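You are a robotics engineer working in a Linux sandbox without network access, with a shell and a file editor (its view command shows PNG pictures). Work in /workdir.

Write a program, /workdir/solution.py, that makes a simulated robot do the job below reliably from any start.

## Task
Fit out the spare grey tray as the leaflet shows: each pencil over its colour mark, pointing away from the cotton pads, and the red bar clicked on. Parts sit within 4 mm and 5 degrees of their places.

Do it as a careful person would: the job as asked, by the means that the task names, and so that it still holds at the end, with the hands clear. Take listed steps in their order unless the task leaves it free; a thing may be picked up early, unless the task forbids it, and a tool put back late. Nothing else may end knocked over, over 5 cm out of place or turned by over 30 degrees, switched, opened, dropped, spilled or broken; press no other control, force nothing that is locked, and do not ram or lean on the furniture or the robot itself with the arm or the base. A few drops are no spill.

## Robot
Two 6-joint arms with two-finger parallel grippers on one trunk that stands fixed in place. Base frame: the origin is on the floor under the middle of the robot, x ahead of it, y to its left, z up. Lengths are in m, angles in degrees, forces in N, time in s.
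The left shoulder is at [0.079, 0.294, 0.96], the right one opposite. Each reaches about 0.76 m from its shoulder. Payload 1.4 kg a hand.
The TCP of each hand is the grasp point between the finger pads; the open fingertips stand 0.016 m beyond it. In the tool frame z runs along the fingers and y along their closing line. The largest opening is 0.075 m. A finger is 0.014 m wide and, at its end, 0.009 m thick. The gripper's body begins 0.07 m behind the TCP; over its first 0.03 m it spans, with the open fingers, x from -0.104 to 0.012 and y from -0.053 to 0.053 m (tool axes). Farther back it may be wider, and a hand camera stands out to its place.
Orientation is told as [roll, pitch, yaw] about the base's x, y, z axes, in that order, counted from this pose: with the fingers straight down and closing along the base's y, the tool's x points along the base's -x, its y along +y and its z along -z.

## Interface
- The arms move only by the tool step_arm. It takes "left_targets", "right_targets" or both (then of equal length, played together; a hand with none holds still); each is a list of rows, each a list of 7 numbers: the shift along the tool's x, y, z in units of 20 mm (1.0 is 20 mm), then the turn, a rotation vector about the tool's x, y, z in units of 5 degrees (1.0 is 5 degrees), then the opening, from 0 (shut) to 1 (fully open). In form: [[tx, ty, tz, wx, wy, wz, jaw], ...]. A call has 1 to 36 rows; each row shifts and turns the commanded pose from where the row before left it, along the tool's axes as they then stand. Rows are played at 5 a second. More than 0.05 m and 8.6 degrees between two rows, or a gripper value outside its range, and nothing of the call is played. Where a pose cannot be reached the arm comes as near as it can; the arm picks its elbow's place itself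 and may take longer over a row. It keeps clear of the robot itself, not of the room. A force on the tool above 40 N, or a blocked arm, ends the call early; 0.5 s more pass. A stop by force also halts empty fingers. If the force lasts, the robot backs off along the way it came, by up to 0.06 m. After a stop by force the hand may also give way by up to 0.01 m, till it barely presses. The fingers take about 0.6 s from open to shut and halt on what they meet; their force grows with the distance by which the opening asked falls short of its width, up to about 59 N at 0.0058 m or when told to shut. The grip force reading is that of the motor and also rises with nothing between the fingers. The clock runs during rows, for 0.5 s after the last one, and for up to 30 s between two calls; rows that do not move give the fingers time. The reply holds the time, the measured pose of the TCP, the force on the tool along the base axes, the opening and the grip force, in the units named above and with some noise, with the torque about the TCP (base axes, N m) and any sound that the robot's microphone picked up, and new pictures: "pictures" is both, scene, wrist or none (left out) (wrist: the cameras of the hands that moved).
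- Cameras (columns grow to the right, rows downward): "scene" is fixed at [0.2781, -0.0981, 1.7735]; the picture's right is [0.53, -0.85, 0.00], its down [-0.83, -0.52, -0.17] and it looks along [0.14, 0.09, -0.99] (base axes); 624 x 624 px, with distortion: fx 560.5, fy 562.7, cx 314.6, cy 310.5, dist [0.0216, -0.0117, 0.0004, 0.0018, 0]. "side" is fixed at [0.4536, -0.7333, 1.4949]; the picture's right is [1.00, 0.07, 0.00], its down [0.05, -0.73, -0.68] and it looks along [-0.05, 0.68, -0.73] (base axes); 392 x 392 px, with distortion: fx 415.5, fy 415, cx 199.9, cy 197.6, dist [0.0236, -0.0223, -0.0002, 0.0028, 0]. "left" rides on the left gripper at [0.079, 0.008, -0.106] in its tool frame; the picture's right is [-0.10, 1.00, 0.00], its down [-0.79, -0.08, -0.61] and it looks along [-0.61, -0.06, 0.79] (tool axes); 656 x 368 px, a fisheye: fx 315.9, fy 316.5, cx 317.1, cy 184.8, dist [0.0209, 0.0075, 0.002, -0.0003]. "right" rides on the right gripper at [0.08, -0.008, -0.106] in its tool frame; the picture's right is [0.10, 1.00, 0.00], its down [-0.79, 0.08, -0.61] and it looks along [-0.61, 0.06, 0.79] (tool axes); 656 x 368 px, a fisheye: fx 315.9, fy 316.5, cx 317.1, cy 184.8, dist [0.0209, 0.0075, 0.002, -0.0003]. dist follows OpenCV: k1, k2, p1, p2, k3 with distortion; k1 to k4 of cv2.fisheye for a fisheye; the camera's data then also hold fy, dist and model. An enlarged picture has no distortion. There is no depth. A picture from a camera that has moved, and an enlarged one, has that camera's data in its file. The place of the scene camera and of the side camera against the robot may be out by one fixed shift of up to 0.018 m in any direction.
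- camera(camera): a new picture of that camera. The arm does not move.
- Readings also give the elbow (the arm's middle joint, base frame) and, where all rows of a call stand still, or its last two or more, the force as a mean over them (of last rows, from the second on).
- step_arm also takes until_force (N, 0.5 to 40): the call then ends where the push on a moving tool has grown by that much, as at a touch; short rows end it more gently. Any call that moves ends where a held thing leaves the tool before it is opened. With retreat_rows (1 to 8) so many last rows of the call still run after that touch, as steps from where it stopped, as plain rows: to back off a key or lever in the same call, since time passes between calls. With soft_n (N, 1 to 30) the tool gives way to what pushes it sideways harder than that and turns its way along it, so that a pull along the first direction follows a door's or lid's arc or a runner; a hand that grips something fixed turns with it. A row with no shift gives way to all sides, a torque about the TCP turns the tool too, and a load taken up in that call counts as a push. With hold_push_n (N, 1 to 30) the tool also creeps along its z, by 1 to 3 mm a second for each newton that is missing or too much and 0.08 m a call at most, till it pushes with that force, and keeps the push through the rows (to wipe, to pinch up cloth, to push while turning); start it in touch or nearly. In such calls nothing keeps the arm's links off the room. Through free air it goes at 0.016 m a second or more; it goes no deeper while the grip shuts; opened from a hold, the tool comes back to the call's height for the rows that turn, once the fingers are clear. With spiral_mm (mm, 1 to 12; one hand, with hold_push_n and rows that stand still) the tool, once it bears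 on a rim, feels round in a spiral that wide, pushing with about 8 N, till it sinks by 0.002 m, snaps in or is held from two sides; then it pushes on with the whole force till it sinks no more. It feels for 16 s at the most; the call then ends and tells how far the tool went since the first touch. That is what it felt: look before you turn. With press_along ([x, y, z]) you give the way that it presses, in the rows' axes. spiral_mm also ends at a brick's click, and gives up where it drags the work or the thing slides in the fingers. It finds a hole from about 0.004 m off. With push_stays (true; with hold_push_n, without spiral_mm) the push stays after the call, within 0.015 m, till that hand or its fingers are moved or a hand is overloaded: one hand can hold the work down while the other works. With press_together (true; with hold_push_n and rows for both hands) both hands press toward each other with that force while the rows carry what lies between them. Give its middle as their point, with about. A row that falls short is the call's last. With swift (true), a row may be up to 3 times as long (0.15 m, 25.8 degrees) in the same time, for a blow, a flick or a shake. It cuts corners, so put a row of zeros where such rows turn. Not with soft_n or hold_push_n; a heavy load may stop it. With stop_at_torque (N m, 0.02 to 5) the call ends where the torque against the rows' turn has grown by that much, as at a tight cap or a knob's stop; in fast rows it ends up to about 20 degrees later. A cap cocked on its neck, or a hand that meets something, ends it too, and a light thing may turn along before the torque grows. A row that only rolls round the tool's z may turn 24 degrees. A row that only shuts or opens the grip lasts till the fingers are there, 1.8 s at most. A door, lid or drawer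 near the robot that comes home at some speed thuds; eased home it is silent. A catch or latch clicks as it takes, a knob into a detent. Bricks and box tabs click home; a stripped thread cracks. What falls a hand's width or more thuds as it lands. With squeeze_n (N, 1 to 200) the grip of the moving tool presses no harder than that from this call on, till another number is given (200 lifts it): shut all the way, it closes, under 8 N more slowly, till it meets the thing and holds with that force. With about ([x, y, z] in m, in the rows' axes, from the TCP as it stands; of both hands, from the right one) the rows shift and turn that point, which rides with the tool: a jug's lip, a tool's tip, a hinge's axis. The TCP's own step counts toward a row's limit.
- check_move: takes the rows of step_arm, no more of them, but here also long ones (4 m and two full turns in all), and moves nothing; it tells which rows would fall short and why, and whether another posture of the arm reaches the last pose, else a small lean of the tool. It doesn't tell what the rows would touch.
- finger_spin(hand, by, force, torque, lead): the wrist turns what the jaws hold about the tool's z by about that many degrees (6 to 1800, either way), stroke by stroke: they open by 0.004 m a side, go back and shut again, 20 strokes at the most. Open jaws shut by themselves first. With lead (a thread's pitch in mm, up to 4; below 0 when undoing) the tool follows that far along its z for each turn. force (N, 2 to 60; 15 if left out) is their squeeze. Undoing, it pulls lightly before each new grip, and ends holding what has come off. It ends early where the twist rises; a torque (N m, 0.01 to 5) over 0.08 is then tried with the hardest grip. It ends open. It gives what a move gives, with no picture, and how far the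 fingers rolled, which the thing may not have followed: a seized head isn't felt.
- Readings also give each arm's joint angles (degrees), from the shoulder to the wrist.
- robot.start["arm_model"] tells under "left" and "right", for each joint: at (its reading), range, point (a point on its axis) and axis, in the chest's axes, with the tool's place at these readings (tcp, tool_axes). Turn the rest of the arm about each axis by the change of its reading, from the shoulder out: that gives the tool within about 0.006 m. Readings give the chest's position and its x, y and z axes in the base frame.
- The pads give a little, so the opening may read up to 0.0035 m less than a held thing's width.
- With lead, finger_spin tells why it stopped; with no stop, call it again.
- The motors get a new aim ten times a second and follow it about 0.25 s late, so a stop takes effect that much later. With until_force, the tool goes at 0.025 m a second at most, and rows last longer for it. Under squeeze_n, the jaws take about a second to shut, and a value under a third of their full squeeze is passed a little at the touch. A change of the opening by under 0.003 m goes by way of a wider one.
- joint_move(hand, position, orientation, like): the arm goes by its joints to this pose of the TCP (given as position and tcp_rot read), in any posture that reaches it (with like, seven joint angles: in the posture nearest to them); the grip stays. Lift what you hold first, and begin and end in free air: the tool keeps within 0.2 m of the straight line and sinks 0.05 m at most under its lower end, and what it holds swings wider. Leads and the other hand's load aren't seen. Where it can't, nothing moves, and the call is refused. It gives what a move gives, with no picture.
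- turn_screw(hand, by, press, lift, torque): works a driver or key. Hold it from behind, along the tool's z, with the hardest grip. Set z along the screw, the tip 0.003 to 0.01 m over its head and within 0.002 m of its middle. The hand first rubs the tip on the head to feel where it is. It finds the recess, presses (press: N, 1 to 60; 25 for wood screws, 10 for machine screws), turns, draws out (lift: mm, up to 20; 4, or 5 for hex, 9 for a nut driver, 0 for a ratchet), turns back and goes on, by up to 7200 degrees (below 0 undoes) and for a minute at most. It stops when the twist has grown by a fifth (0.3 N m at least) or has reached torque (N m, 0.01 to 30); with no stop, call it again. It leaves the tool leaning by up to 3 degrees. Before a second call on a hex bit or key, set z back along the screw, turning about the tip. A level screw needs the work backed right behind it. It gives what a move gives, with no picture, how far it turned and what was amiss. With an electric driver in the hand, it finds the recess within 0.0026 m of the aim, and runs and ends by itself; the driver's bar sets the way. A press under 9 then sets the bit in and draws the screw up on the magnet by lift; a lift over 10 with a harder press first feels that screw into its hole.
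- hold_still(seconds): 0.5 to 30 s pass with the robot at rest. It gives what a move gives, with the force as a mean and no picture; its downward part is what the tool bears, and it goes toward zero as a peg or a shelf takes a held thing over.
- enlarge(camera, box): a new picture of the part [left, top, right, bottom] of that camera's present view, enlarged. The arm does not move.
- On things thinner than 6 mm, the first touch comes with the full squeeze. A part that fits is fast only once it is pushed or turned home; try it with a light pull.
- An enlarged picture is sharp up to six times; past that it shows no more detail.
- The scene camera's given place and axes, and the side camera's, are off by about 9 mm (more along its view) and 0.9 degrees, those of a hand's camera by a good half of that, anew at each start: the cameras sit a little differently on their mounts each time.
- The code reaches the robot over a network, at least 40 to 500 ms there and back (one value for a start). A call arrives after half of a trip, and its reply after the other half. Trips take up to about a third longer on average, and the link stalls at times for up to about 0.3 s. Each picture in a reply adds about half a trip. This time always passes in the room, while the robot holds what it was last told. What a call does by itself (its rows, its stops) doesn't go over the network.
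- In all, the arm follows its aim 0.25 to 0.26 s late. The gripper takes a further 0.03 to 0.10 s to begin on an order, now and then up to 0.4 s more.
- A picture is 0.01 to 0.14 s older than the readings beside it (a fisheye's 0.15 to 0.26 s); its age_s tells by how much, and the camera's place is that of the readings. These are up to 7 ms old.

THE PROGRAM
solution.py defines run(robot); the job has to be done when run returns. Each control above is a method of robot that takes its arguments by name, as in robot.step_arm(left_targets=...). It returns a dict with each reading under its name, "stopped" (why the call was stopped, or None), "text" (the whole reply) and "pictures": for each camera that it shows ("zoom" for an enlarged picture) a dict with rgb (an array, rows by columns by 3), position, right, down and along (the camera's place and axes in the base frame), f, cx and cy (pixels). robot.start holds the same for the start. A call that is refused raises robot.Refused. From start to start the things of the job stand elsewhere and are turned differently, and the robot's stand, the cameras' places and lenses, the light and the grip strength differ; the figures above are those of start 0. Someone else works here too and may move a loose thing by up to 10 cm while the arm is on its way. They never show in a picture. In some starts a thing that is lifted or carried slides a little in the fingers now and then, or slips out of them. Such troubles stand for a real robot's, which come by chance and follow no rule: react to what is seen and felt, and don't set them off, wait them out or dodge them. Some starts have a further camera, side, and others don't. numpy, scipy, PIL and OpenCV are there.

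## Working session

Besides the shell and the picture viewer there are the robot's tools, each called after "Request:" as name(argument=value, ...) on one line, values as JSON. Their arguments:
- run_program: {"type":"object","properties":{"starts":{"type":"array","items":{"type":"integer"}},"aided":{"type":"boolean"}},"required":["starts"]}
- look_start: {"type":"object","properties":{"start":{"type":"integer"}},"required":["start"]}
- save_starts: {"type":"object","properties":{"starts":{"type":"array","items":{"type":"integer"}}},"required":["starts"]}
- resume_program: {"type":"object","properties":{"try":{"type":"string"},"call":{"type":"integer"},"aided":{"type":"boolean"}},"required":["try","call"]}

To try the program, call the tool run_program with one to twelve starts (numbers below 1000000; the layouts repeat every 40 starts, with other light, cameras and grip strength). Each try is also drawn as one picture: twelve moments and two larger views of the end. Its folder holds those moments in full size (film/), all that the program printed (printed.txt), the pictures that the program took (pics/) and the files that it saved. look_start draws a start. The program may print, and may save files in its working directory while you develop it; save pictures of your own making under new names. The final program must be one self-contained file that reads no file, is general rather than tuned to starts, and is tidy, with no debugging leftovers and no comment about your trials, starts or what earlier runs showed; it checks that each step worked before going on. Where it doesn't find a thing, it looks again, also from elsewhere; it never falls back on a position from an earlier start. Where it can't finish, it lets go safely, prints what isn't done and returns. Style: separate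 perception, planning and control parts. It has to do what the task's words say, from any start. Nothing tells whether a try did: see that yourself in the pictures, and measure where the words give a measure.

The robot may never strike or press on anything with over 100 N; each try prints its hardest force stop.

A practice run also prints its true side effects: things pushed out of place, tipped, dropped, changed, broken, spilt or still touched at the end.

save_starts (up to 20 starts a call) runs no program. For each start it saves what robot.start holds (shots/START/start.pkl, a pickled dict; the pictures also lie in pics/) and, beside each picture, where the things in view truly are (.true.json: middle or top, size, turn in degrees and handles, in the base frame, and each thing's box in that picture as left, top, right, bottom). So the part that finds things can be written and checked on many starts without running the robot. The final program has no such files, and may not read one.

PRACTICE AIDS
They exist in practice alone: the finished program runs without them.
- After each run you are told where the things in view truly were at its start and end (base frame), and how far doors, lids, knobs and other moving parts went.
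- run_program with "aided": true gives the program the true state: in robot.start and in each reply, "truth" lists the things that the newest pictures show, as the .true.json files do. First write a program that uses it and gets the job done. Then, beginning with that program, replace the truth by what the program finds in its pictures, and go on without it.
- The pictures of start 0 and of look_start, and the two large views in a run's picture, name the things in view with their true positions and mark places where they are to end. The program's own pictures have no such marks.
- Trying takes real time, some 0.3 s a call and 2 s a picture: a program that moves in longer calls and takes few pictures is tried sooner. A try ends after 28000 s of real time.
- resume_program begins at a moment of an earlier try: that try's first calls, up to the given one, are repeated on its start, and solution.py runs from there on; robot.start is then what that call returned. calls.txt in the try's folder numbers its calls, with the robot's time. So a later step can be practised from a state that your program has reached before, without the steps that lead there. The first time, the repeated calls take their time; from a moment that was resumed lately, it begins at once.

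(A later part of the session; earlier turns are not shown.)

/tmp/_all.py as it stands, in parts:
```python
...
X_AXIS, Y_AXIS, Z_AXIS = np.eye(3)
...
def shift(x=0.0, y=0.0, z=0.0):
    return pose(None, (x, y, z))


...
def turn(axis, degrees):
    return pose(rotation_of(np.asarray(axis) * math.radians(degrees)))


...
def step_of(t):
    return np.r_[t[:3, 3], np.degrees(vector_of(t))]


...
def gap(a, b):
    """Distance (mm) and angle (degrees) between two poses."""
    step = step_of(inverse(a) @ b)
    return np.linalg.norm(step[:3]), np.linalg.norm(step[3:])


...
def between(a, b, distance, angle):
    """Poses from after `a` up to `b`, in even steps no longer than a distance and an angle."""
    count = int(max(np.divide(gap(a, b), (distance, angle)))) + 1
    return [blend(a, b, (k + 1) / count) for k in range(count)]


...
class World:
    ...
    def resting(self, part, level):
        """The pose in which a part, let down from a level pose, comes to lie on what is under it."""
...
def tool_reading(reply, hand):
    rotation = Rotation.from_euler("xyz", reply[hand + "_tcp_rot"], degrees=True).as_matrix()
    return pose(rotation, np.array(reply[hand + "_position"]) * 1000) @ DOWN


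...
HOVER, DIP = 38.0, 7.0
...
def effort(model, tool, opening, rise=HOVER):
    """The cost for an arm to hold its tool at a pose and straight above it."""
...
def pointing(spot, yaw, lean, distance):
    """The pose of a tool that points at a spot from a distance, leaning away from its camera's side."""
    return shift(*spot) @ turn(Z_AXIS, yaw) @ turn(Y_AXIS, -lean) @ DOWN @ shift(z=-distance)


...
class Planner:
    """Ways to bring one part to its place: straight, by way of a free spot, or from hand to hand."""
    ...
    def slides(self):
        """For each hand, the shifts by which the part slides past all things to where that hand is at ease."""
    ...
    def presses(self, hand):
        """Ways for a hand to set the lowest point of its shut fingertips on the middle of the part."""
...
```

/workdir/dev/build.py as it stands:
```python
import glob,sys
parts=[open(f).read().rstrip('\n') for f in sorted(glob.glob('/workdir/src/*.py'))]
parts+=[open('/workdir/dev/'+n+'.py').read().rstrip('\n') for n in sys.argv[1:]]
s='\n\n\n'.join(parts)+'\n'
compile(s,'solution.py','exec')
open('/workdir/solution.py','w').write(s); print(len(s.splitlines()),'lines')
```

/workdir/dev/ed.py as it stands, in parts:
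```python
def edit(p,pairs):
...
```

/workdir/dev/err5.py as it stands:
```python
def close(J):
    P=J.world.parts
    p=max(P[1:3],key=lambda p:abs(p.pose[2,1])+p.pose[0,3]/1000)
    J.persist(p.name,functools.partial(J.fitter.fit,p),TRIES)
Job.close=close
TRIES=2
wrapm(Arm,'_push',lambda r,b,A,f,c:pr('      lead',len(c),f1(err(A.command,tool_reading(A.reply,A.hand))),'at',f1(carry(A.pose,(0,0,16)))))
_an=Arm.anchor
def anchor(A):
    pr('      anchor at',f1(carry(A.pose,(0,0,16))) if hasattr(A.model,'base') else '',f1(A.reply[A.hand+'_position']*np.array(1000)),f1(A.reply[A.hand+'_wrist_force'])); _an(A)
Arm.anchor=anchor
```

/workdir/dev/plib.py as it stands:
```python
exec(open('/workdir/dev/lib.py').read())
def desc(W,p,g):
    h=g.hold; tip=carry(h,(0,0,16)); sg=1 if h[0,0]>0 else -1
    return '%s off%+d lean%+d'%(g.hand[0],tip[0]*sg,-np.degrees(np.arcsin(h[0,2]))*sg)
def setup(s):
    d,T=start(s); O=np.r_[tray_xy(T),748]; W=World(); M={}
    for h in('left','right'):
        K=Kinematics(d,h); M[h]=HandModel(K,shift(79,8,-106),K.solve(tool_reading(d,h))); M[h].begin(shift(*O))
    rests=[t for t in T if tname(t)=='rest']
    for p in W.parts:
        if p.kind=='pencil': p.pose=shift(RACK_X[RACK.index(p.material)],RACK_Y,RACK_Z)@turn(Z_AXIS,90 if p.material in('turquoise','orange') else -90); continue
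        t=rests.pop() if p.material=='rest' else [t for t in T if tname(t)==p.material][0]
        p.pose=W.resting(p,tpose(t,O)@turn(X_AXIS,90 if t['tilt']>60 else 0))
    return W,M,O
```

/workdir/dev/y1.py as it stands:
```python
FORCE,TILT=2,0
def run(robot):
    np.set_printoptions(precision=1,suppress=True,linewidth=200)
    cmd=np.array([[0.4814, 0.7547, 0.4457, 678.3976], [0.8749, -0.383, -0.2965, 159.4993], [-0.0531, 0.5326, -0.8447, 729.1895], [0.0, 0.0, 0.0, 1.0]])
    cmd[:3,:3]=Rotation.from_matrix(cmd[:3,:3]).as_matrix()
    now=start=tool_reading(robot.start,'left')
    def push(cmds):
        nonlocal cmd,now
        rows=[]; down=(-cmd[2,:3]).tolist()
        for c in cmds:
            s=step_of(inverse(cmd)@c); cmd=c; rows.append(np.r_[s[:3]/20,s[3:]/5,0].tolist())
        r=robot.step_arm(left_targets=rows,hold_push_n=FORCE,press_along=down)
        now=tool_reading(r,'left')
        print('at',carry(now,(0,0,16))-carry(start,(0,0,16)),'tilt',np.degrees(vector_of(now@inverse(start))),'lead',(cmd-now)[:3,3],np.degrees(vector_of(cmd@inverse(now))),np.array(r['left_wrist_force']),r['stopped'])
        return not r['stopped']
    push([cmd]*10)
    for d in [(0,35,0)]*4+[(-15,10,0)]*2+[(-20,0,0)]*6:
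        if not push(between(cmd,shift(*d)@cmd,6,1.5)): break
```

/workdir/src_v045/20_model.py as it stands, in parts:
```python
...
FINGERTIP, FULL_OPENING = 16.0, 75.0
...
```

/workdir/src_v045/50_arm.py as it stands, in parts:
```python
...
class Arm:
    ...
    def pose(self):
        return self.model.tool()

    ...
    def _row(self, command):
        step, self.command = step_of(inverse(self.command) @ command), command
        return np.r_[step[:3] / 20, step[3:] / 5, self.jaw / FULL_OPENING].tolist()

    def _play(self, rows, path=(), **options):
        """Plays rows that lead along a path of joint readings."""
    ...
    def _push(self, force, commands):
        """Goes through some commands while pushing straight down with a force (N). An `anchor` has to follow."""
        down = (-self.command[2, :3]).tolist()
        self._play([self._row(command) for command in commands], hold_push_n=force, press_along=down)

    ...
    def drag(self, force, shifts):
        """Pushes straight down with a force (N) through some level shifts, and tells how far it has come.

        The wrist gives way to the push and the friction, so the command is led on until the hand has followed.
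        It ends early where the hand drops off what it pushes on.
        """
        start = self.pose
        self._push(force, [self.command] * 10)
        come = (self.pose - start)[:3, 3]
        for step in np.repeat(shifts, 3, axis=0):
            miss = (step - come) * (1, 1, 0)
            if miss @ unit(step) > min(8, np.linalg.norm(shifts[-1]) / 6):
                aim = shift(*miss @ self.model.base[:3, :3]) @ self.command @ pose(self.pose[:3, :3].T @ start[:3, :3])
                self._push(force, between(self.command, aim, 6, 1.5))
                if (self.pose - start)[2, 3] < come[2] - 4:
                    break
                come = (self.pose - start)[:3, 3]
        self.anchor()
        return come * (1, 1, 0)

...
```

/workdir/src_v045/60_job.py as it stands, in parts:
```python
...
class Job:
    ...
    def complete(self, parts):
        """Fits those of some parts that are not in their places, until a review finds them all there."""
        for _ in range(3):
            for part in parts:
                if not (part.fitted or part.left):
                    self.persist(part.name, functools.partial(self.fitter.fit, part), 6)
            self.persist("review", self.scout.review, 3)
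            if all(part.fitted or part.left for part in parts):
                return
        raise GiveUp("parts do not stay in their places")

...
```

Request:
resume_program(try="047_start30", call=43)

```text
start 30: the program ran to its end; ended at 165 s after 14 calls; force stops 0; side effects: pt rest1 is still touched; picture: runs/049_start30/film.png
truly, at the start (base frame, m): tray divider middle [0.581, -0.025, 0.761], turned -90.0 degrees; pencil rest middle [0.68, -0.124, 0.755], turned -78.0 degrees; pencil rest middle [0.679, 0.156, 0.743], turned 1.0 degrees; carmine studio pencil middle [0.472, 0.13, 0.767], turned -90.0 degrees; tangerine studio pencil middle [0.586, 0.13, 0.767], turned 90.0 degrees; lemon studio pencil middle [0.358, 0.13, 0.767], turned -90.0 degrees; leaf studio pencil middle [0.548, 0.13, 0.767], turned -90.0 degrees; turquoise studio pencil middle [0.434, 0.13, 0.767], turned 90.0 degrees; cobalt studio pencil middle [0.624, 0.13, 0.767], turned -90.0 degrees; plum studio pencil middle [0.396, 0.13, 0.767], turned -90.0 degrees; blush studio pencil middle [0.51, 0.13, 0.767], turned -90.0 degrees; banded cotton pad bundle middle [0.409, -0.453, 0.76], turned 60.0 degrees; pink block eraser middle [0.545, -0.488, 0.747], turned -28.0 degrees; green block eraser middle [0.442, -0.354, 0.755], turned -17.0 degrees; clip bar middle [0.605, -0.242, 0.758], turned 85.0 degrees; spare grey tray middle [0.406, -0.145, 0.763], turned -90.0 degrees
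truly, at the end (base frame, m): tray divider middle [0.579, -0.021, 0.761], turned -90.0 degrees; pencil rest middle [0.679, -0.12, 0.755], turned -81.0 degrees; pencil rest middle [0.609, 0.288, 0.744], turned 46.0 degrees; carmine studio pencil middle [0.468, 0.134, 0.767], turned -90.0 degrees; tangerine studio pencil middle [0.582, 0.135, 0.767], turned 90.0 degrees; lemon studio pencil middle [0.354, 0.133, 0.767], turned -90.0 degrees; leaf studio pencil middle [0.544, 0.134, 0.767], turned -90.0 degrees; turquoise studio pencil middle [0.43, 0.133, 0.767], turned 90.0 degrees; cobalt studio pencil middle [0.62, 0.136, 0.767], turned -90.0 degrees; plum studio pencil middle [0.392, 0.133, 0.767], turned -90.0 degrees; blush studio pencil middle [0.506, 0.134, 0.767], turned -90.0 degrees; banded cotton pad bundle middle [0.41, -0.45, 0.76], turned 60.0 degrees; pink block eraser middle [0.545, -0.488, 0.747], turned -28.0 degrees; green block eraser middle [0.442, -0.351, 0.755], turned -16.0 degrees; clip bar middle [0.605, -0.237, 0.758], turned 86.0 degrees; pencil project board middle [0.489, -0.106, 0.754], turned -90.0 degrees
at [ 1.4 -0.8 -2.4] tilt [-0.3 -1.1 -0.1] lead [-11.4   0.9 -20.9] [ 0.4  2.8 -0.1] [0.6 0.1 2.4] None
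at [ 7.5 21.7 -3.8] tilt [-1.3 -2.8 -1.4] lead [-17.3  13.  -19.2] [1.5 4.5 1.2] [ 5.7 -2.   1.1] None
at [ 9.8 35.7 -1.6] tilt [-3.3 -3.5 -3.5] lead [-19.6  33.3 -21.1] [3.5 5.2 3.2] [ 1.9 -4.2  2.6] None
at [10.5 89.9 -4.1] tilt [-1.4 -3.5 -2.1] lead [-20.2  14.7 -18.8] [1.5 5.2 1.9] [ 2.7 -0.8  2.1] None
at [ 11.5 126.   -4.2] tilt [-0.8 -3.7 -1.9] lead [-21.1  13.8 -18.7] [1.  5.4 1.7] [ 1.5 -0.8  2.7] None
at [  9.  164.9  -3.6] tilt [-0.6 -3.1 -1.1] lead [-18.7  10.  -19.4] [0.7 4.8 0.9] [-0.3 -1.1  1.8] None
at [ -6.3 167.4  -3.4] tilt [-0.2 -3.9 -0.8] lead [-23.2   7.6 -19.5] [0.3 5.6 0.6] [ 3.4 -0.6  1.2] None
at [-23.7 168.7  -3.4] tilt [-0.  -4.  -0.6] lead [-25.7   6.4 -19.5] [0.2 5.7 0.4] [ 3.6 -0.6  1.3] None
at [-42.8 168.9  -4. ] tilt [-0.  -4.  -0.5] lead [-26.6   6.2 -18.9] [0.2 5.7 0.3] [3.1 0.  1.5] None
at [-43.  169.   -4.1] tilt [-0.  -4.  -0.5] lead [-46.4   6.1 -18.8] [0.2 5.7 0.3] [ 3.3 -0.7  2. ] None
at [-62.3 168.8  -3.8] tilt [ 0.1 -4.  -0.4] lead [-47.1   6.4 -19.1] [0.1 5.8 0.2] [ 2.5 -0.8  1.1] None
at [-83.  168.3  -4. ] tilt [ 0.1 -4.  -0.2] lead [-46.4   6.9 -18.9] [0.  5.8 0. ] [2.2 0.4 1.4] None
at [-101.2  168.    -4.3] tilt [ 0.2 -4.2 -0.3] lead [-48.2   7.2 -18.6] [-0.1  5.9  0.1] [ 2.6 -1.9  1.7] None
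at [-121.4  167.    -4.9] tilt [ 0.4 -4.3 -0. ] lead [-47.9   8.3 -18. ] [-0.3  6.  -0.2] [ 2.2 -0.2  1.8] None
```

```bash
cd /workdir && python - <<'EOF'
s=open('dev/y1.py').read()
s=s.replace("def push(cmds):","def push(cmds,hold=False):")
s=s.replace("hold_push_n=FORCE,press_along=down)","**(dict(hold_push_n=5,press_along=down) if hold else {}))")
s=s.replace("push([cmd]*10)","push([cmd]*10,True)")
s=s.replace("[(0,35,0)]*4+[(-15,10,0)]*2+[(-20,0,0)]*6","[(10,20,0)]+[(0,35,0)]*5+[(-20,0,0)]*8")
s=s.replace("r['stopped'])\n        return","r['stopped'],[(k,v) for k,v in r.items() if 'reach' in k or 'row' in k],r['left_joint angles'])\n        return")
open('dev/y3.py','w').write(s)
EOF
python dev/build.py y3
```

```text
2740 lines
```

Request:
resume_program(try="047_start30", call=43)

```text
start 30: the program ran to its end; ended at 168 s after 15 calls; force stops 0; side effects: none; picture: runs/050_start30/film.png
truly, at the start (base frame, m): tray divider middle [0.581, -0.025, 0.761], turned -90.0 degrees; pencil rest middle [0.68, -0.124, 0.755], turned -78.0 degrees; pencil rest middle [0.679, 0.156, 0.743], turned 1.0 degrees; carmine studio pencil middle [0.472, 0.13, 0.767], turned -90.0 degrees; tangerine studio pencil middle [0.586, 0.13, 0.767], turned 90.0 degrees; lemon studio pencil middle [0.358, 0.13, 0.767], turned -90.0 degrees; leaf studio pencil middle [0.548, 0.13, 0.767], turned -90.0 degrees; turquoise studio pencil middle [0.434, 0.13, 0.767], turned 90.0 degrees; cobalt studio pencil middle [0.624, 0.13, 0.767], turned -90.0 degrees; plum studio pencil middle [0.396, 0.13, 0.767], turned -90.0 degrees; blush studio pencil middle [0.51, 0.13, 0.767], turned -90.0 degrees; banded cotton pad bundle middle [0.409, -0.453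, 0.76], turned 60.0 degrees; pink block eraser middle [0.545, -0.488, 0.747], turned -28.0 degrees; green block eraser middle [0.442, -0.354, 0.755], turned -17.0 degrees; clip bar middle [0.605, -0.242, 0.758], turned 85.0 degrees; spare grey tray middle [0.406, -0.145, 0.763], turned -90.0 degrees
truly, at the end (base frame, m): tray divider middle [0.581, -0.025, 0.761], turned -90.0 degrees; pencil rest middle [0.68, -0.124, 0.755], turned -78.0 degrees; pencil rest middle [0.682, 0.313, 0.743], turned -2.0 degrees; carmine studio pencil middle [0.472, 0.13, 0.767], turned -90.0 degrees; tangerine studio pencil middle [0.586, 0.13, 0.767], turned 90.0 degrees; lemon studio pencil middle [0.358, 0.13, 0.767], turned -90.0 degrees; leaf studio pencil middle [0.548, 0.13, 0.767], turned -90.0 degrees; turquoise studio pencil middle [0.434, 0.13, 0.767], turned 90.0 degrees; cobalt studio pencil middle [0.617, 0.132, 0.77], turned -99.0 degrees; plum studio pencil middle [0.396, 0.13, 0.767], turned -90.0 degrees; blush studio pencil middle [0.51, 0.13, 0.767], turned -90.0 degrees; banded cotton pad bundle middle [0.409, -0.453, 0.76], turned 60.0 degrees; pink block eraser middle [0.545, -0.488, 0.747], turned -28.0 degrees; green block eraser middle [0.442, -0.354, 0.755], turned -17.0 degrees; clip bar middle [0.605, -0.242, 0.758], turned 85.0 degrees; pencil project board middle [0.491, -0.11, 0.754], turned -90.0 degrees
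3.9, 72.3, 0.0, 55.6, 17.5, 79.9, -101.2]
at [19.5  7.6 -4.6] tilt [-1.2 -2.8 -1.1] lead [-15.3  12.2 -10.4] [1.3 4.5 0.9] [-3.7  0.5  2.6] None [] [12.3, 74.4, 0.0, 51.7, 18.8, 78.0, -103.2]
at [24.5 37.  -4.2] tilt [-1.7 -3.6 -1.8] lead [-20.1  17.6 -10.6] [1.9 5.3 1.6] [ 2.5 -1.2  2.4] None [] [8.9, 73.8, 0.0, 53.5, 17.3, 75.4, -106.4]
at [27.  65.4 -4.3] tilt [-2.7 -3.9 -2.5] lead [-22.7  23.8 -10.4] [2.8 5.6 2.3] [ 2.4 -2.1  4.3] None [] [5.6, 73.4, 0.0, 54.6, 17.1, 72.3, -109.3]
at [ 29.2 111.2  -4.4] tilt [-1.1 -4.5 -2.1] lead [-24.7  13.5 -10.4] [1.2 6.3 1.9] [-0.1 -1.5  4.2] None [] [1.3, 73.0, 0.0, 55.4, 17.4, 71.4, -113.5]
at [ 29.  146.6  -4.5] tilt [-0.7 -4.5 -2.1] lead [-24.5  13.1 -10.3] [0.9 6.2 1.9] [-2.3 -1.7  3.4] None [] [-2.4, 73.3, 0.0, 54.5, 19.2, 69.7, -117.0]
at [ 27.5 165.   -3.9] tilt [-0.7 -3.9 -1.4] lead [-23.   29.8 -11. ] [0.9 5.7 1.2] [-2.5 -1.2  2.6] None [('left hand out of reach, approached as far as the arm can', 'row 4 (row 4: joint 6 at its end (1 is at the shoulder); short by 0.007 m and 1.0 degrees)')] [-4.2, 73.5, 0.0, 53.5, 21.0, 69.2, -118.0]
at [ 14.1 167.4  -3.9] tilt [-0.3 -5.2 -1.1] lead [-29.3  27.6 -10.8] [0.4 6.9 0.9] [ 3.8 -0.5  1.9] None [] [-4.4, 69.0, 0.0, 63.8, 13.9, 69.4, -118.1]
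at [ -4.1 169.9  -3.7] tilt [-0.1 -5.5 -1. ] lead [-31.1  25.1 -11. ] [0.2 7.2 0.8] [4.4 0.2 2.4] None [] [-4.7, 64.8, 0.0, 72.9, 8.8, 69.5, -118.4]
at [-25.9 171.   -9.8] tilt [ 0.3 -5.  -0.6] lead [-29.3  24.2  -5. ] [-0.2  6.7  0.4] [ 5.4 -0.4  1. ] None [] [-4.9, 61.5, 0.0, 81.3, 4.2, 70.0, -118.4]
at [-46.1 171.6 -10.2] tilt [ 0.4 -5.  -0.3] lead [-29.1  23.6  -4.6] [-0.3  6.8  0.1] [ 4.2 -0.3  1. ] None [] [-5.1, 58.1, 0.0, 89.0, -0.1, 70.1, -118.4]
at [-65.4 171.5 -10.3] tilt [ 0.4 -5.1 -0.2] lead [-29.8  23.8  -4.5] [-0.3  6.8  0. ] [ 3.6 -0.5  0.7] None [] [-5.2, 55.1, 0.0, 95.8, -4.0, 70.1, -118.4]
at [-86.1 171.4 -10.9] tilt [ 0.6 -5.   0.1] lead [-29.1  23.9  -3.9] [-0.5  6.7 -0.2] [ 1.6 -0.4  2.7] None [] [-5.3, 52.2, 0.0, 102.5, -7.7, 70.3, -118.4]
at [-90.2 171.4 -10.2] tilt [ 0.6 -5.   0.1] lead [-45.   23.9  -4.6] [-0.5  6.7 -0.2] [ 4.1 -0.1  1.7] None [('left hand out of reach, approached as far as the arm can', 'row 2 (row 2: joint 6 at its end (1 is at the shoulder); short by 0.006 m and 1.0 degrees)')] [-5.4, 51.6, 0.0, 103.6, -8.3, 70.3, -118.4]
at [-109.6  171.5  -10.6] tilt [ 0.7 -5.   0.3] lead [-45.5  23.9  -4.2] [-0.6  6.8 -0.4] [ 3.  -0.3  0.9] None [] [-5.6, 49.1, 0.0, 109.7, -11.9, 70.3, -118.4]
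```

```bash
cd /workdir && cat > /tmp/e.py <<'EOF'
exec(open('dev/ed.py').read())
edit('src/50_arm.py',[("""                self._push(force, between(self.command, aim, 6, 1.5))
""","""                commands = between(self.command, aim, 6, 1.5)
                if gap(self.command, tool_reading(self.reply, self.hand))[1] < 4.5:
                    self._push(force, commands)
                else:
                    self._play([self._row(command) for command in commands])
"""),
("""so the command is led on until the hand has followed.
        It ends early where the hand drops off what it pushes on.
""","""so the command is led on until the hand has followed.
        Once the wrist is well bent, its spring alone keeps up the push. It ends early where the hand drops off.
""")])
edit('src/60_job.py',[("functools.partial(self.fitter.fit, part), 6)","functools.partial(self.fitter.fit, part), 10)")])
EOF
python /tmp/e.py; python dev/build.py; cat dev/u8.py; cat > /tmp/d.py <<'EOF'
exec(open('/workdir/dev/plib.py').read())
W,M,O=setup(32); print(O)
W.parts[0].pose=W.parts[0].goal
for p in W.parts:
    if p.kind!='pencil': print(p.name,step_of(p.pose).round())
p=min(W.parts[1:3],key=lambda p:abs(p.pose[0,3]-278)+abs(p.pose[1,3]+20))
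P=Planner(W,M,p)
for h,s in P.slides(): print(h,len(s),s[::4,:2].tolist(),s[-1])
for h in M:
    e=sorted((effort(M[h],p.pose@g.hold,30)+g.cost,round(np.degrees(np.arccos(-(p.pose@g.hold)[2,2])))) for g in P.presses(h))
    print(h,e[:6])
EOF
OMP_NUM_THREADS=1 python /tmp/d.py; sed -n 20,32p src/20_model.py; sed -n 56,100p src/20_model.py
```

```text
2724 lines
exec(open('/workdir/dev/u2.py').read().split("if __name__")[0])
W,M,O=setup(32); W.parts[0].pose=W.parts[0].goal; W.parts[1].pose=W.parts[1].goal; p=W.parts[2]; lev=levelled(p.pose); print(step_of(lev))
for a in sys.argv[1:]:
    x,y,h=map(float,a.split(','))
    p.pose=W.resting(p,shift(x,y)@turn(Z_AXIS,h)@turn(X_AXIS,90)); T0=time.time(); P=Planner(W,M,p); k=P.pick()
    if k:
        sw=step_of(inverse(k.grasp.face)@inverse(p.pose)@k.tool@inverse(k.grasp.hold)@k.grasp.face)
        print(a,gd(k.grasp),'%.1f'%k.cost,sw[3:],carry(k.grasp.hold,(0,0,16)),'%.0fs'%(time.time()-T0),flush=True)
    else: print(a,None,'%.0fs'%(time.time()-T0),flush=True)
[406. -95. 748.]
divider [ 0. 38. 17.  0.  0.  0.]
first pencil rest [ 106. -136.    9.    0.    0.  103.]
second pencil rest [278. -20.  -5.  74.  61.  61.]
cotton pads [ 125. -331.    9.    5.    5.  -92.]
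green eraser [ 195. -206.    7.    0.    0.   42.]
pink eraser [   9. -354.   -1.    0.    0.  -53.]
red bar [303. 152.   3.   0.   0. 111.]
left 9 [[0.0, 0.0], [0.0, 40.0], [0.0, 80.0]] [ 0. 80.  0.]
left [(inf, 0), (inf, 0), (inf, 0), (inf, 0), (inf, 0), (inf, 0)]
right [(np.float64(1.7777777777777777), 40), (np.float64(1.7777777777777777), 40), (np.float64(2.1306349864479035), 40), (np.float64(2.3511111111111114), 46), (np.float64(2.3511111111111114), 46), (np.float64(2.3511111111111114), 46)]
SIDE_SHADE, SHEEN = 0.5, math.log(240)
GROUNDS = ("wood", "table", "floor")
CREASED = ("rail", "wall", "divider", "pads", "pink eraser", "green eraser")

BOARD_HEIGHT, CHEST_FRONT = 748.0, 160.0
BOARD_X, BOARD_Y, TABLE_Z = (-85, 255), (-305, 375), -8.0
WORK_X, WORK_Y = (-120, 345), (-410, 480)
DRAG_X, DRAG_Y = (-95, 305), (-385, 530)
FLOOR_Z, RIB_Z, RIM_Z = 4.1, 10.0, 30.0
TRAY_HALF = (67.0, 151.0)
PITCH = 15.5
DIVIDER_Y, REST_Y, BAR_Y, PENCIL_Y = 38.5, (-5.0, -105.0), -55.0, -58.0
RACK_X, RACK_Y, RACK_Z = -48.0 + 38.0 * np.arange(8), 275.0, 18.8
def mark_x(colour):
    return (COLOURS.index(colour) - 3.5) * PITCH


def board_solids():
    solids = [box(BOARD_X, BOARD_Y, (TABLE_Z, 0), "wood"),
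              box(WORK_X, (-400, 600), (-40, TABLE_Z), "table", False)]
    for s in (-1, 1):
        for t in (-1, 1):
            solids.append(box((s * 71, s * 77), (t * 135, t * 161), (0, 7), "rail"))
            solids.append(box((s * 51, s * 77), (t * 155, t * 161), (0, 7), "rail"))
        for y, half, top in ((-10, 3.4, 5.5), (55, 3.4, 5.5), (DIVIDER_STAND[1], 1.9, 8.2)):
            solids.append(box((145, 205), (y + s * half, y + s * (half + 4)), (0, top), "rail"))
    for y in (RACK_Y - 45, RACK_Y + 45):
        solids += notched((-65, 235), RACK_X, 7, (0, 20.8), (y - 4, y + 4), "rail")
    return solids


def tray_solids():
    wx, wy = TRAY_HALF
    solids = [box((-wx, wx), (-wy, wy), (0, FLOOR_Z), "floor", False)]
    for colour in COLOURS:
        x = (mark_x(colour) - 4, mark_x(colour) + 4)
        solids.append(box(x, (-146, -122), (FLOOR_Z, FLOOR_Z + 0.1), colour))
        solids.append(box(x, (-wy, -wy + 0.3), (5, 27), colour))
    for s in (-1, 1):
        solids.append(box((s * wx, s * (wx + 2.1)), (-149, 149), (0, 28.5), "wall"))
        solids.append(box((-65, 65), (s * wy, s * (wy + 2)), (0, 28.5), "wall"))
        solids.append(rod(1, (-149, 149), (s * 68.65, 28.9), (1.3, 1.3), "rim"))
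        solids.append(rod(0, (-65, 65), (s * 152.6, 28.9), (1.3, 1.3), "rim"))
        for t in (-1, 1):
            solids.append(box((s * 65, s * 70.3), (t * 149, t * 154.3), (0, 30.3), UNKNOWN, False))
            solids.append(box((s * 69, s * 73), (BAR_Y + t * 7.7, BAR_Y + t * 10.7), (16, 30), UNKNOWN, False))
        for y, half, top in ((DIVIDER_Y, 5, 28), (REST_Y[0], 6.4, 20), (REST_Y[1], 6.4, 20)):
            solids.append(box((s * 62, s * wx), (y - half, y + half), (0, top), UNKNOWN, False))
    ribs = [((x - 1.5, x + 1.5), (52, 142)) for x in (-2.5, 1.9, 53.1)]
    ribs += [((-60, -10), (y - 1.5, y + 1.5)) for y in (61, 91.7, 105.3, 135.7)]
    return solids + [box(x, y, (0, RIB_Z), "wall", False) for x, y in ribs]


def surroundings():
    """What the hand must keep clear of besides: the table top and the leaning leaflet."""
    return [box((-400, 700), (-700, 900), (-60, TABLE_Z), "table", False),
            prism([(345, TABLE_Z), (520, 327), (600, 327), (600, TABLE_Z)], 1, (-450, 420), UNKNOWN, False)]
```

```bash
cd /workdir && grep -l DRAG runs/0[34]*/out.txt | while read f; do echo "$f drags=$(grep -c '   press 5' $f) blocked=$(grep -c 'STOPPED.*blocked' $f) $(grep '   press 5' $f | sed 's/.*press 5 //' | cut -c1-32 | tr '\n' ' ')"; done; sed -i 's/^TRIES=2/TRIES=10/' dev/err5.py; cat >> dev/err5.py <<'EOF'
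EOF
python dev/build.py dbg err5
```

```text
runs/034_start12/out.txt drags=0 blocked=0 
runs/034_start25/out.txt drags=0 blocked=2 
runs/034_start8/out.txt drags=0 blocked=0 
runs/036_start25/out.txt drags=0 blocked=0 
runs/036_start7/out.txt drags=0 blocked=0 
runs/037_start40/out.txt drags=0 blocked=0 
runs/037_start43/out.txt drags=0 blocked=0 
runs/038_start44/out.txt drags=0 blocked=0 
runs/038_start48/out.txt drags=0 blocked=0 
runs/038_start52/out.txt drags=0 blocked=0 
runs/038_start65/out.txt drags=0 blocked=2 
runs/040_start106/out.txt drags=0 blocked=0 
runs/040_start85/out.txt drags=0 blocked=0 
runs/040_start88/out.txt drags=0 blocked=0 
runs/041_start105/out.txt drags=0 blocked=0 
runs/041_start145/out.txt drags=0 blocked=0 
runs/043_start225/out.txt drags=2 blocked=0 (-0.2 203.3 -10.4 -0.5 -1.6 -1.5 (-186.0 21.1 -1.8 0.0 -1.1 0.1)  
runs/047_start30/out.txt drags=1 blocked=1 (6.7 16.1 -5.7 -0.8 -1.4 -0.4) N 
2856 lines
```

Request:
run_program(starts=[30,25])

```text
start 30: the program ran to its end; ended at 551 s after 176 calls; force stops 0; side effects: none; picture: runs/051_start30/film.png
truly, at the start (base frame, m): tray divider middle [0.581, -0.025, 0.761], turned -90.0 degrees; pencil rest middle [0.68, -0.124, 0.755], turned -78.0 degrees; pencil rest middle [0.679, 0.156, 0.743], turned 1.0 degrees; carmine studio pencil middle [0.472, 0.13, 0.767], turned -90.0 degrees; tangerine studio pencil middle [0.586, 0.13, 0.767], turned 90.0 degrees; lemon studio pencil middle [0.358, 0.13, 0.767], turned -90.0 degrees; leaf studio pencil middle [0.548, 0.13, 0.767], turned -90.0 degrees; turquoise studio pencil middle [0.434, 0.13, 0.767], turned 90.0 degrees; cobalt studio pencil middle [0.624, 0.13, 0.767], turned -90.0 degrees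; plum studio pencil middle [0.396, 0.13, 0.767], turned -90.0 degrees; blush studio pencil middle [0.51, 0.13, 0.767], turned -90.0 degrees; banded cotton pad bundle middle [0.409, -0.453, 0.76], turned 60.0 degrees; pink block eraser middle [0.545, -0.488, 0.747], turned -28.0 degrees; green block eraser middle [0.442, -0.354, 0.755], turned -17.0 degrees; clip bar middle [0.605, -0.242, 0.758], turned 85.0 degrees; spare grey tray middle [0.406, -0.145, 0.763], turned -90.0 degrees
truly, at the end (base frame, m): tray divider middle [0.581, -0.025, 0.761], turned -90.0 degrees; pencil rest middle [0.68, -0.124, 0.755], turned -78.0 degrees; pencil rest middle [0.715, 0.063, 0.743], turned 2.0 degrees; carmine studio pencil middle [0.472, 0.13, 0.767], turned -90.0 degrees; tangerine studio pencil middle [0.586, 0.13, 0.767], turned 90.0 degrees; lemon studio pencil middle [0.358, 0.13, 0.767], turned -90.0 degrees; leaf studio pencil middle [0.548, 0.13, 0.767], turned -90.0 degrees; turquoise studio pencil middle [0.434, 0.13, 0.767], turned 90.0 degrees; cobalt studio pencil middle [0.624, 0.13, 0.767], turned -90.0 degrees; plum studio pencil middle [0.396, 0.13, 0.767], turned -90.0 degrees; blush studio pencil middle [0.51, 0.13, 0.767], turned -90.0 degrees; banded cotton pad bundle middle [0.409, -0.453, 0.76], turned 60.0 degrees; pink block eraser middle [0.545, -0.488, 0.747], turned -28.0 degrees; green block eraser middle [0.442, -0.354, 0.755], turned -17.0 degrees; clip bar middle [0.605, -0.242, 0.758], turned 85.0 degrees

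start 25: the program ran to its end; ended at 442 s after 132 calls; force stops 0; side effects: none; picture: runs/051_start25/film.png
truly, at the start (base frame, m): tray divider middle [0.581, 0.025, 0.761], turned -90.0 degrees; pencil rest middle [0.682, 0.157, 0.743], turned -17.0 degrees; pencil rest middle [0.699, -0.091, 0.749], turned -179.0 degrees; carmine studio pencil middle [0.472, 0.18, 0.767], turned -90.0 degrees; tangerine studio pencil middle [0.586, 0.18, 0.767], turned 90.0 degrees; lemon studio pencil middle [0.358, 0.18, 0.767], turned -90.0 degrees; leaf studio pencil middle [0.548, 0.18, 0.767], turned -90.0 degrees; turquoise studio pencil middle [0.434, 0.18, 0.767], turned 90.0 degrees; cobalt studio pencil middle [0.624, 0.18, 0.767], turned -90.0 degrees; plum studio pencil middle [0.396, 0.18, 0.767], turned -90.0 degrees; blush studio pencil middle [0.51, 0.18, 0.767], turned -90.0 degrees; banded cotton pad bundle middle [0.386, -0.298, 0.76], turned 175.0 degrees; pink block eraser middle [0.436, -0.369, 0.755], turned -157.0 degrees; green block eraser middle [0.587, -0.365, 0.755], turned 55.0 degrees; clip bar middle [0.617, -0.246, 0.758], turned 116.0 degrees; spare grey tray middle [0.406, -0.095, 0.763], turned -90.0 degrees
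truly, at the end (base frame, m): tray divider middle [0.581, 0.025, 0.761], turned -90.0 degrees; pencil rest middle [0.407, -0.1, 0.761], turned -90.0 degrees; pencil rest middle [0.699, -0.091, 0.749], turned -179.0 degrees; carmine studio pencil middle [0.472, 0.18, 0.767], turned -90.0 degrees; tangerine studio pencil middle [0.586, 0.18, 0.767], turned 90.0 degrees; lemon studio pencil middle [0.358, 0.18, 0.767], turned -90.0 degrees; leaf studio pencil middle [0.548, 0.18, 0.767], turned -90.0 degrees; turquoise studio pencil middle [0.434, 0.18, 0.767], turned 90.0 degrees; cobalt studio pencil middle [0.624, 0.18, 0.767], turned -90.0 degrees; plum studio pencil middle [0.396, 0.18, 0.767], turned -90.0 degrees; blush studio pencil middle [0.51, 0.18, 0.767], turned -90.0 degrees; banded cotton pad bundle middle [0.386, -0.298, 0.76], turned 175.0 degrees; pink block eraser middle [0.436, -0.369, 0.755], turned -157.0 degrees; green block eraser middle [0.587, -0.365, 0.755], turned 55.0 degrees; clip bar middle [0.617, -0.246, 0.758], turned 116.0 degrees
```

```bash
cd /workdir && grep -v "push (\|EXTRA\|located\|creep" runs/051_start30/out.txt | cut -c1-170 | tail -n +18; echo; grep -v "push (\|EXTRA\|located\|creep" runs/051_start25/out.txt | cut -c1-170 | tail -n +18 | grep -v " look\|jaw"
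```

```text
[40 128]  look l 0.82 318  (-7.3 -0.6 -4.8) open 75.1
[40 128]   track first pencil rest sh 0.96 n 48 g 0.70 d (0.1 -0.4 -0.5 0.1 -0.4 -0.8)   
[40 128]   plan 11.3 l tip(-2.3 6.9 4.0) z(-3.2 -7.7 5.6) w0.0 DRAG (10.0 150.0 0.0)16 swing (0.0 -0.0 0.0)
[42 143]  look l 0.98 246  (0.3 0.2 2.3) open 75.1
[42 143]   track first pencil rest sh 1.00 n 65 g 0.71 d (0.2 0.0 2.0 0.0 0.3 0.6)   
[42 143]   plan 7.3 l tip(0.0 6.9 4.6) z(-0.0 -7.7 6.4) w0.0 DRAG (-190.0 160.0 0.0)36 swing (-0.0 0.0 -0.0)
[44 156]  look l 0.79 284  (-1.8 -0.3 -3.5) open 75.1
[44 156]   track first pencil rest sh 0.00 n 0 g -0.56 d (0.0 0.0 0.0 0.0 0.0 0.0) FAILED WIDE 
[46 171]  look l 0.79 364  (-0.8 -1.0 -0.4) open 75.1
[48 175]  look l 0.74 292  MULTI (-1.9 0.9 0.1) open 75.1
[48 175]   track first pencil rest sh 0.82 n 41 g 0.62 d (0.5 -0.2 -0.8 0.3 -0.2 0.1)  WIDE 
[48 175]   STUDY first pencil rest True (307.6 208.1 -5.9 69.2 72.3 70.5) 
[48 175]   plan None
[48 175] PRINT first pencil rest: no hand can take it where it lies
[48 175]   free_hands
[48 175] ===== first pencil rest r278 (437.4 -141.6 748.5) (412.5 -140.0 748.8)
[48 175]   SEARCH first pencil rest
[57 207] survey scene (409.2 -152.1 742.5 0.3 0.1 0.7)
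[60 223]  look l 0.73 219  (-2.3 0.0 -4.9) open 75.1
[62 226]  look l 0.75 228  (-2.4 -0.5 -1.5) open 75.1
[62 226]   track first pencil rest sh 1.00 n 48 g 0.78 d (0.3 -0.3 -0.3 0.3 0.5 0.5)   
[62 226]   STUDY first pencil rest True (307.2 208.2 -5.7 69.3 72.6 71.2) 
[62 226]   plan None
[62 226] PRINT first pencil rest: no hand can take it where it lies
[62 226]   free_hands
[62 226] ===== first pencil rest r354 (435.8 -142.8 752.2) (412.5 -140.0 748.8)
[62 226]   SEARCH first pencil rest
[71 244] survey scene (409.2 -152.1 742.5 0.3 0.1 0.7)
[74 260]  look l 0.86 193  (0.4 0.3 -0.4) open 75.1
[76 263]  look l 0.78 235  (-2.3 0.1 -2.8) open 75.1
[76 263]   track first pencil rest sh 1.00 n 48 g 0.76 d (0.1 -0.2 0.5 0.2 0.3 0.3)   
[76 263]   STUDY first pencil rest True (307.0 208.5 -4.2 69.5 73.0 71.6) 
[76 263]   plan None
[76 263] PRINT first pencil rest: no hand can take it where it lies
[76 263]   free_hands
[76 263] ===== first pencil rest r421 (436.1 -142.4 754.0) (412.5 -140.0 748.8)
[76 263]   SEARCH first pencil rest
[85 285] survey scene (409.2 -152.1 742.5 0.3 0.1 0.7)
[88 302]  look l 0.88 172  (-0.1 0.6 -2.8) open 75.1
[90 305]  look l 0.77 225  (-1.4 0.6 -1.5) open 75.1
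[90 305]   track first pencil rest sh 1.00 n 48 g 0.74 d (0.6 -0.2 0.2 0.3 0.4 0.4)   
[90 305]   STUDY first pencil rest True (306.8 208.9 -4.3 69.4 72.8 71.6) 
[90 305]   plan None
[90 305] PRINT first pencil rest: no hand can take it where it lies
[90 305]   free_hands
[90 305] ===== first pencil rest r491 (435.8 -142.5 755.0) (412.5 -140.0 748.8)
[90 305]   SEARCH first pencil rest
[99 322] survey scene (409.2 -152.1 742.5 0.3 0.1 0.7)
[102 337]  look l 0.85 202  (-1.0 0.7 -4.4) open 75.1
[104 339]  look l 0.78 259  (-3.1 -0.9 -4.3) open 75.1
[104 339]   track first pencil rest sh 1.00 n 48 g 0.72 d (0.3 -0.2 0.4 0.3 0.3 0.2)   
[104 339]   STUDY first pencil rest True (307.2 208.6 -4.5 69.2 72.8 71.3) 
[104 339]   plan None
[104 339] PRINT first pencil rest: no hand can take it where it lies
[104 339]   free_hands
[104 339] ===== first pencil rest r553 (434.8 -143.4 755.7) (412.5 -140.0 748.8)
[104 339]   SEARCH first pencil rest
[113 358] survey scene (409.2 -152.1 742.5 0.3 0.1 0.7)
[116 373]  look l 0.88 191  (0.3 0.3 -2.2) open 75.1
[118 376]  look l 0.75 227  (-1.9 -0.6 -1.9) open 75.1
[118 376]   track first pencil rest sh 1.00 n 48 g 0.71 d (0.2 -0.2 0.2 0.3 0.3 0.4)   
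[118 376]   STUDY first pencil rest True (306.1 208.8 -3.9 69.6 73.1 72.0) 
[118 376]   plan None
[118 376] PRINT first pencil rest: no hand can take it where it lies
[118 376]   free_hands
[118 376] ===== first pencil rest r617 (433.9 -144.2 756.4) (412.5 -140.0 748.8)
[118 376]   SEARCH first pencil rest
[127 394] survey scene (409.2 -152.1 742.5 0.3 0.1 0.7)
[130 409]  look l 0.86 178  (-1.3 1.9 -6.7) open 75.1
[132 412]  look l 0.76 232  (-1.4 -0.7 -2.4) open 75.1
[132 412]   track first pencil rest sh 1.00 n 51 g 0.73 d (0.3 -0.3 0.0 0.3 0.4 0.4)   
[132 412]   STUDY first pencil rest True (306.9 208.6 -4.9 69.0 72.2 71.7) 
[132 412]   plan None
[132 412] PRINT first pencil rest: no hand can take it where it lies
[132 412]   free_hands
[132 412] ===== first pencil rest r681 (433.4 -144.5 756.6) (412.5 -140.0 748.8)
[132 412]   SEARCH first pencil rest
[141 430] survey scene (409.2 -152.1 742.5 0.3 0.1 0.7)
[144 445]  look l 0.83 221  (-1.6 0.5 -2.3) open 75.1
[146 448]  look l 0.76 232  (-1.6 -0.4 -2.2) open 75.1
[146 448]   track first pencil rest sh 1.00 n 48 g 0.76 d (0.4 -0.2 0.1 0.3 0.3 0.3)   
[146 448]   STUDY first pencil rest True (306.1 209.0 -3.8 69.5 73.1 71.8) 
[146 448]   plan None
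[146 448] PRINT first pencil rest: no hand can take it where it lies
[146 448]   free_hands
[146 448] ===== first pencil rest r750 (432.9 -145.0 757.1) (412.5 -140.0 748.8)
[146 448]   SEARCH first pencil rest
[155 469] survey scene (409.2 -152.1 742.5 0.3 0.1 0.7)
[158 485]  look l 0.86 208  (0.1 -0.5 -0.9) open 75.1
[160 488]  look l 0.76 226  (-1.5 0.1 -3.6) open 75.1
[160 488]   track first pencil rest sh 1.00 n 51 g 0.75 d (0.5 -0.3 -0.5 0.2 0.4 0.5)   
[160 488]   STUDY first pencil rest True (305.9 208.9 -4.1 69.3 72.7 72.1) 
[160 488]   plan None
[160 488] PRINT first pencil rest: no hand can take it where it lies
[160 488]   free_hands
[160 488] ===== first pencil rest r820 (432.2 -145.7 757.3) (412.5 -140.0 748.8)
[160 488]   SEARCH first pencil rest
[169 512] survey scene (409.2 -152.1 742.5 0.3 0.1 0.7)
[172 528]  look l 0.85 202  (-1.5 1.6 -3.7) open 75.1
[174 531]  look l 0.75 231  (-2.5 0.4 -3.5) open 75.1
[174 531]   track first pencil rest sh 1.00 n 48 g 0.77 d (0.4 -0.3 0.1 0.3 0.5 0.4)   
[174 531]   STUDY first pencil rest True (305.9 209.0 -3.7 69.4 73.3 72.1) 
[174 531]   plan None
[174 531] PRINT first pencil rest: no hand can take it where it lies
[174 531] PRINT Given up at: first pencil rest
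[174 531]   free_hands
[176 551] PRINT Not done: divider, first pencil rest, second pencil rest, pink pencil, purple pencil, blue pencil, turquoise pencil, green pencil, yellow pencil, orange p
[176 551] END r905

[40 135]   track first pencil rest sh 1.00 n 67 g 0.78 d (1.2 -4.1 2.4 0.1 0.7 1.4)   
[40 135]   plan 4.6 l tip(-0.0 6.2 5.1) z(-0.0 -8.5 5.3) w0.0 DRAG (-180.0 210.0 0.0)39 swing (0.0 0.0 0.0)
[44 151]       lead 10 (-12.7 3.1 -12.7 0.8 3.3 -0.1) at (291.1 248.9 3.0)
[45 153]       lead 4 (-17.6 13.1 -12.7 1.3 5.2 0.5) at (298.4 257.8 3.7)
[54 166]       anchor at (284.2 435.6 -6.4) (684.1 342.4 755.5) (-4.1 -1.3 6.0)
[55 167]    press 5 (1.6 184.1 -9.4 -0.0 2.1 0.7) None ''
[58 171]   plan 2.4 l tip(2.5 6.2 4.4) z(2.6 -8.5 4.6) w0.0 DRAG (-190.0 50.0 0.0)24 swing (0.0 -0.0 -0.0)
[60 210]   track first pencil rest sh 1.00 n 66 g 0.69 d (9.9 0.2 7.2 -0.0 -1.8 0.3)   
[60 210]   plan 2.9 l tip(2.5 6.2 4.4) z(2.6 -8.5 4.6) w0.0 DRAG (-200.0 40.0 0.0)24 swing (0.0 0.0 -0.0)
[64 228]       lead 10 (-14.0 2.2 -13.7 -0.2 3.5 0.3) at (309.5 423.4 3.8)
[65 229]       lead 4 (-22.0 9.8 -13.6 0.7 5.7 0.6) at (309.7 435.1 4.1)
[76 246]       anchor at (101.2 463.6 -3.2) (502.1 365.8 758.1) (3.1 -0.7 5.1)
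[77 247]    press 5 (-198.4 40.6 -6.7 0.3 -0.4 0.3) None ''
[80 251]   plan 16.0 l tip(0.0 -2.6 0.0) z(0.0 -10.0 0.0) w17.6 open 34 swing (-0.0 0.0 0.0)
[82 287]   track first pencil rest sh 0.77 n 58 g 0.32 d (-12.1 0.2 13.1 -0.1 1.8 0.5)   
[82 287]   plan 16.0 l tip(0.0 -2.6 0.0) z(0.0 -10.0 0.0) w17.6 open 34 swing (0.0 0.0 -0.0)
[84 319]   track first pencil rest sh 0.94 n 68 g 0.68 d (15.2 -0.2 0.1 -0.0 -0.0 0.1)   
[84 319]   plan 16.0 l tip(0.0 -2.6 0.0) z(0.0 -10.0 0.0) w17.6 open 34 swing (0.0 0.0 -0.0)
[93 356]   HANDOVER (-59.8 95.3 90.4 45.0 7.9 18.9) r tip(33.0 -0.0 -5.0) z(1.7 -0.0 -9.8) w6.0
[95 362]   in_hand first pencil rest sh 0.96 n 52 g 0.24 d (1.7 -0.5 -0.1 -0.1 0.4 -0.3)   
[100 373]   offered first pencil rest sh 0.84 n 65 g 0.35 d (-0.6 -2.8 -0.4 0.2 0.0 0.2)   
[102 376]   offered first pencil rest sh 0.86 n 55 g 0.34 d (-0.4 0.6 -0.0 0.0 -0.1 -0.1)   
[114 404]   in_hand first pencil rest sh 1.00 n 101 g 0.48 d (-0.5 -0.3 -0.3 0.1 0.0 0.3)   
[116 408]   in_hand first pencil rest sh 1.00 n 100 g 0.41 d (-0.3 -0.0 -0.1 0.0 0.1 -0.0)   
[126 426]   in_place first pencil rest sh 1.00 n 55 g 0.30 d (0.1 -0.5 0.0 0.3 -0.0 0.2)   
[126 426]   SEEN first pencil rest True (0.1 -0.5 0.0 0.3 -0.0 0.2) 
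[126 426] ===== review
[130 435]   free_hands
[132 442] PRINT Not done: divider, second pencil rest, pink pencil, purple pencil, blue pencil, turquoise pencil, green pencil, yellow pencil, orange pencil, red pencil, 
[132 442] END r694
```

```bash
cd /workdir && python dev/build.py; cat > /tmp/d.py <<'EOF'
exec(open('/workdir/dev/plib.py').read())
W,M,O=setup(30); print(O)
W.parts[0].pose=W.parts[0].goal
p=min(W.parts[1:3],key=lambda p:abs(p.pose[0,3]-273)+abs(p.pose[1,3]-300))
p.pose=W.resting(p,shift(309,208)@turn(Z_AXIS,92)@turn(X_AXIS,90))
P=Planner(W,M,p)
for h,s in P.slides(): print(h,len(s),s[::4,:2].tolist(),s[-1])
for off in (0,30,50):
  for h in M:
    e=sorted((round(effort(M[h],shift(0,off)@p.pose@g.hold,30)+g.cost,1),round(np.degrees(np.arccos(-(p.pose@g.hold)[2,2])))) for g in P.presses(h))
    print(off,h,e[:6])
for tilt in (40,46,52,58,64):
  for r in range(620,760,10):
    t=pointing((0,0,0),0,tilt,FINGERTIP)
    best=min(effort(M['left'],shift(79+r-O[0],294-O[1],-2)@pointing((0,0,0),yaw,tilt,FINGERTIP)@turn(Z_AXIS,sp),30,rise) for yaw in (0,180) for sp in range(0,360,45) for rise in (HOVER,))
    print(tilt,r,round(best,1),end=' | ')
  print()
EOF
OMP_NUM_THREADS=1 python /tmp/d.py; sed -n 138,165p src/20_model.py
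```

```text
2724 lines
[ 406. -145.  748.]
left 42 [[0.0, 0.0], [0.0, 40.0], [0.0, 80.0], [0.0, 120.0], [0.0, 160.0], [0.0, 200.0], [-30.0, 240.0], [-70.0, 250.0], [-110.0, 250.0], [-150.0, 250.0], [-190.0, 250.0]] [-200.  250.    0.]
right 11 [[0.0, 0.0], [0.0, -40.0], [-20.0, -80.0]] [ -30. -100.    0.]
0 left [(np.float64(2.7), 46), (np.float64(2.7), 46), (np.float64(6.4), 46), (np.float64(32.3), 40), (np.float64(32.9), 46), (inf, 0)]
0 right [(inf, 0), (inf, 0), (inf, 0), (inf, 0), (inf, 0), (inf, 0)]
30 left [(np.float64(2.4), 46), (np.float64(2.4), 46), (np.float64(3.0), 40), (np.float64(3.2), 40), (np.float64(4.0), 46), (np.float64(5.0), 46)]
30 right [(inf, 0), (inf, 0), (inf, 0), (inf, 0), (inf, 0), (inf, 0)]
50 left [(np.float64(2.3), 40), (np.float64(2.3), 40), (np.float64(2.4), 46), (np.float64(2.4), 46), (np.float64(3.3), 46), (np.float64(3.8), 46)]
50 right [(inf, 0), (inf, 0), (inf, 0), (inf, 0), (inf, 0), (inf, 0)]
40 620 0.0 | 40 630 0.0 | 40 640 0.0 | 40 650 0.1 | 40 660 0.6 | 40 670 2.6 | 40 680 inf | 40 690 inf | 40 700 inf | 40 710 inf | 40 720 inf | 40 730 inf | 40 740 inf | 40 750 inf | 
46 620 0.0 | 46 630 0.0 | 46 640 0.0 | 46 650 0.0 | 46 660 0.0 | 46 670 0.1 | 46 680 0.7 | 46 690 3.2 | 46 700 inf | 46 710 inf | 46 720 inf | 46 730 inf | 46 740 inf | 46 750 inf | 
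52 620 0.0 | 52 630 0.0 | 52 640 0.0 | 52 650 0.0 | 52 660 0.0 | 52 670 0.0 | 52 680 0.0 | 52 690 0.3 | 52 700 1.3 | 52 710 30.9 | 52 720 inf | 52 730 inf | 52 740 inf | 52 750 inf | 
58 620 0.0 | 58 630 0.0 | 58 640 0.0 | 58 650 0.0 | 58 660 0.0 | 58 670 0.0 | 58 680 0.0 | 58 690 0.0 | 58 700 0.2 | 58 710 0.9 | 58 720 4.1 | 58 730 inf | 58 740 inf | 58 750 inf | 
64 620 0.0 | 64 630 0.0 | 64 640 0.0 | 64 650 0.0 | 64 660 0.0 | 64 670 0.0 | 64 680 0.0 | 64 690 0.0 | 64 700 0.0 | 64 710 0.2 | 64 720 1.1 | 64 730 4.8 | 64 740 inf | 64 750 inf | 
def hand_solids(opening):
    """The room that a hand takes up, in the tool's frame: its fingers, in steps from the tips, and all the rest."""
    fingers = [box((back, 7), (side * opening / 2, side * (opening / 2 + thickness)), z, UNKNOWN)
               for z, back, thickness in (((2.5, FINGERTIP), -7, 9), ((-14, 2.5), -30.5, 9.5),
                                          ((-35, -14), -51, 18), ((-70, -35), -88, 25)) for side in (-1, 1)]
    body = [box((-104, 12), (-53, 53), (-100, -70), UNKNOWN), box((-85, 0), (-40, 40), (-250, -100), UNKNOWN),
            box((0, 70), (-14, 14), (-130, -104), UNKNOWN), box((64, 96), (-24, 24), (-126, -92), UNKNOWN)]
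    return fingers, body


@functools.lru_cache(maxsize=None)
def hand_points(opening):
    """Points on the fingers and on the rest of a hand, for an opening in whole millimetres."""
    fingers, body = hand_solids(opening)
    steps = [points[points[:, 2] == points[:, 2].max()] for points in (wire([s], 2.5) for s in fingers[2:])]
    backs = [np.linspace((x, side * (opening / 2 + 9.5), -12), (x, side * (opening / 2 + 25), -50), 15)
             for x in (7, -12, -30) for side in (-1, 1)]
    return np.vstack([wire(fingers[:2], 3.0), *steps, *backs]), wire(body, 14)


def hand_mask(opening):
    """What of the hand may hide things from its camera, with a margin."""
    solids = [box((-104, 16), (-opening / 2 - 30, opening / 2 + 30), (-75, -49), UNKNOWN, False),
              box((-104, 16), (-56, 56), (-130, -62), UNKNOWN, False)]
    for finger in finger_solids(opening):
        grown = finger.corners[:, None] + 0.8 * np.array(list(itertools.product((-1, 1), repeat=3)))
        solids.append(Solid(grown.reshape(-1, 3), UNKNOWN, False))
    return solids
```

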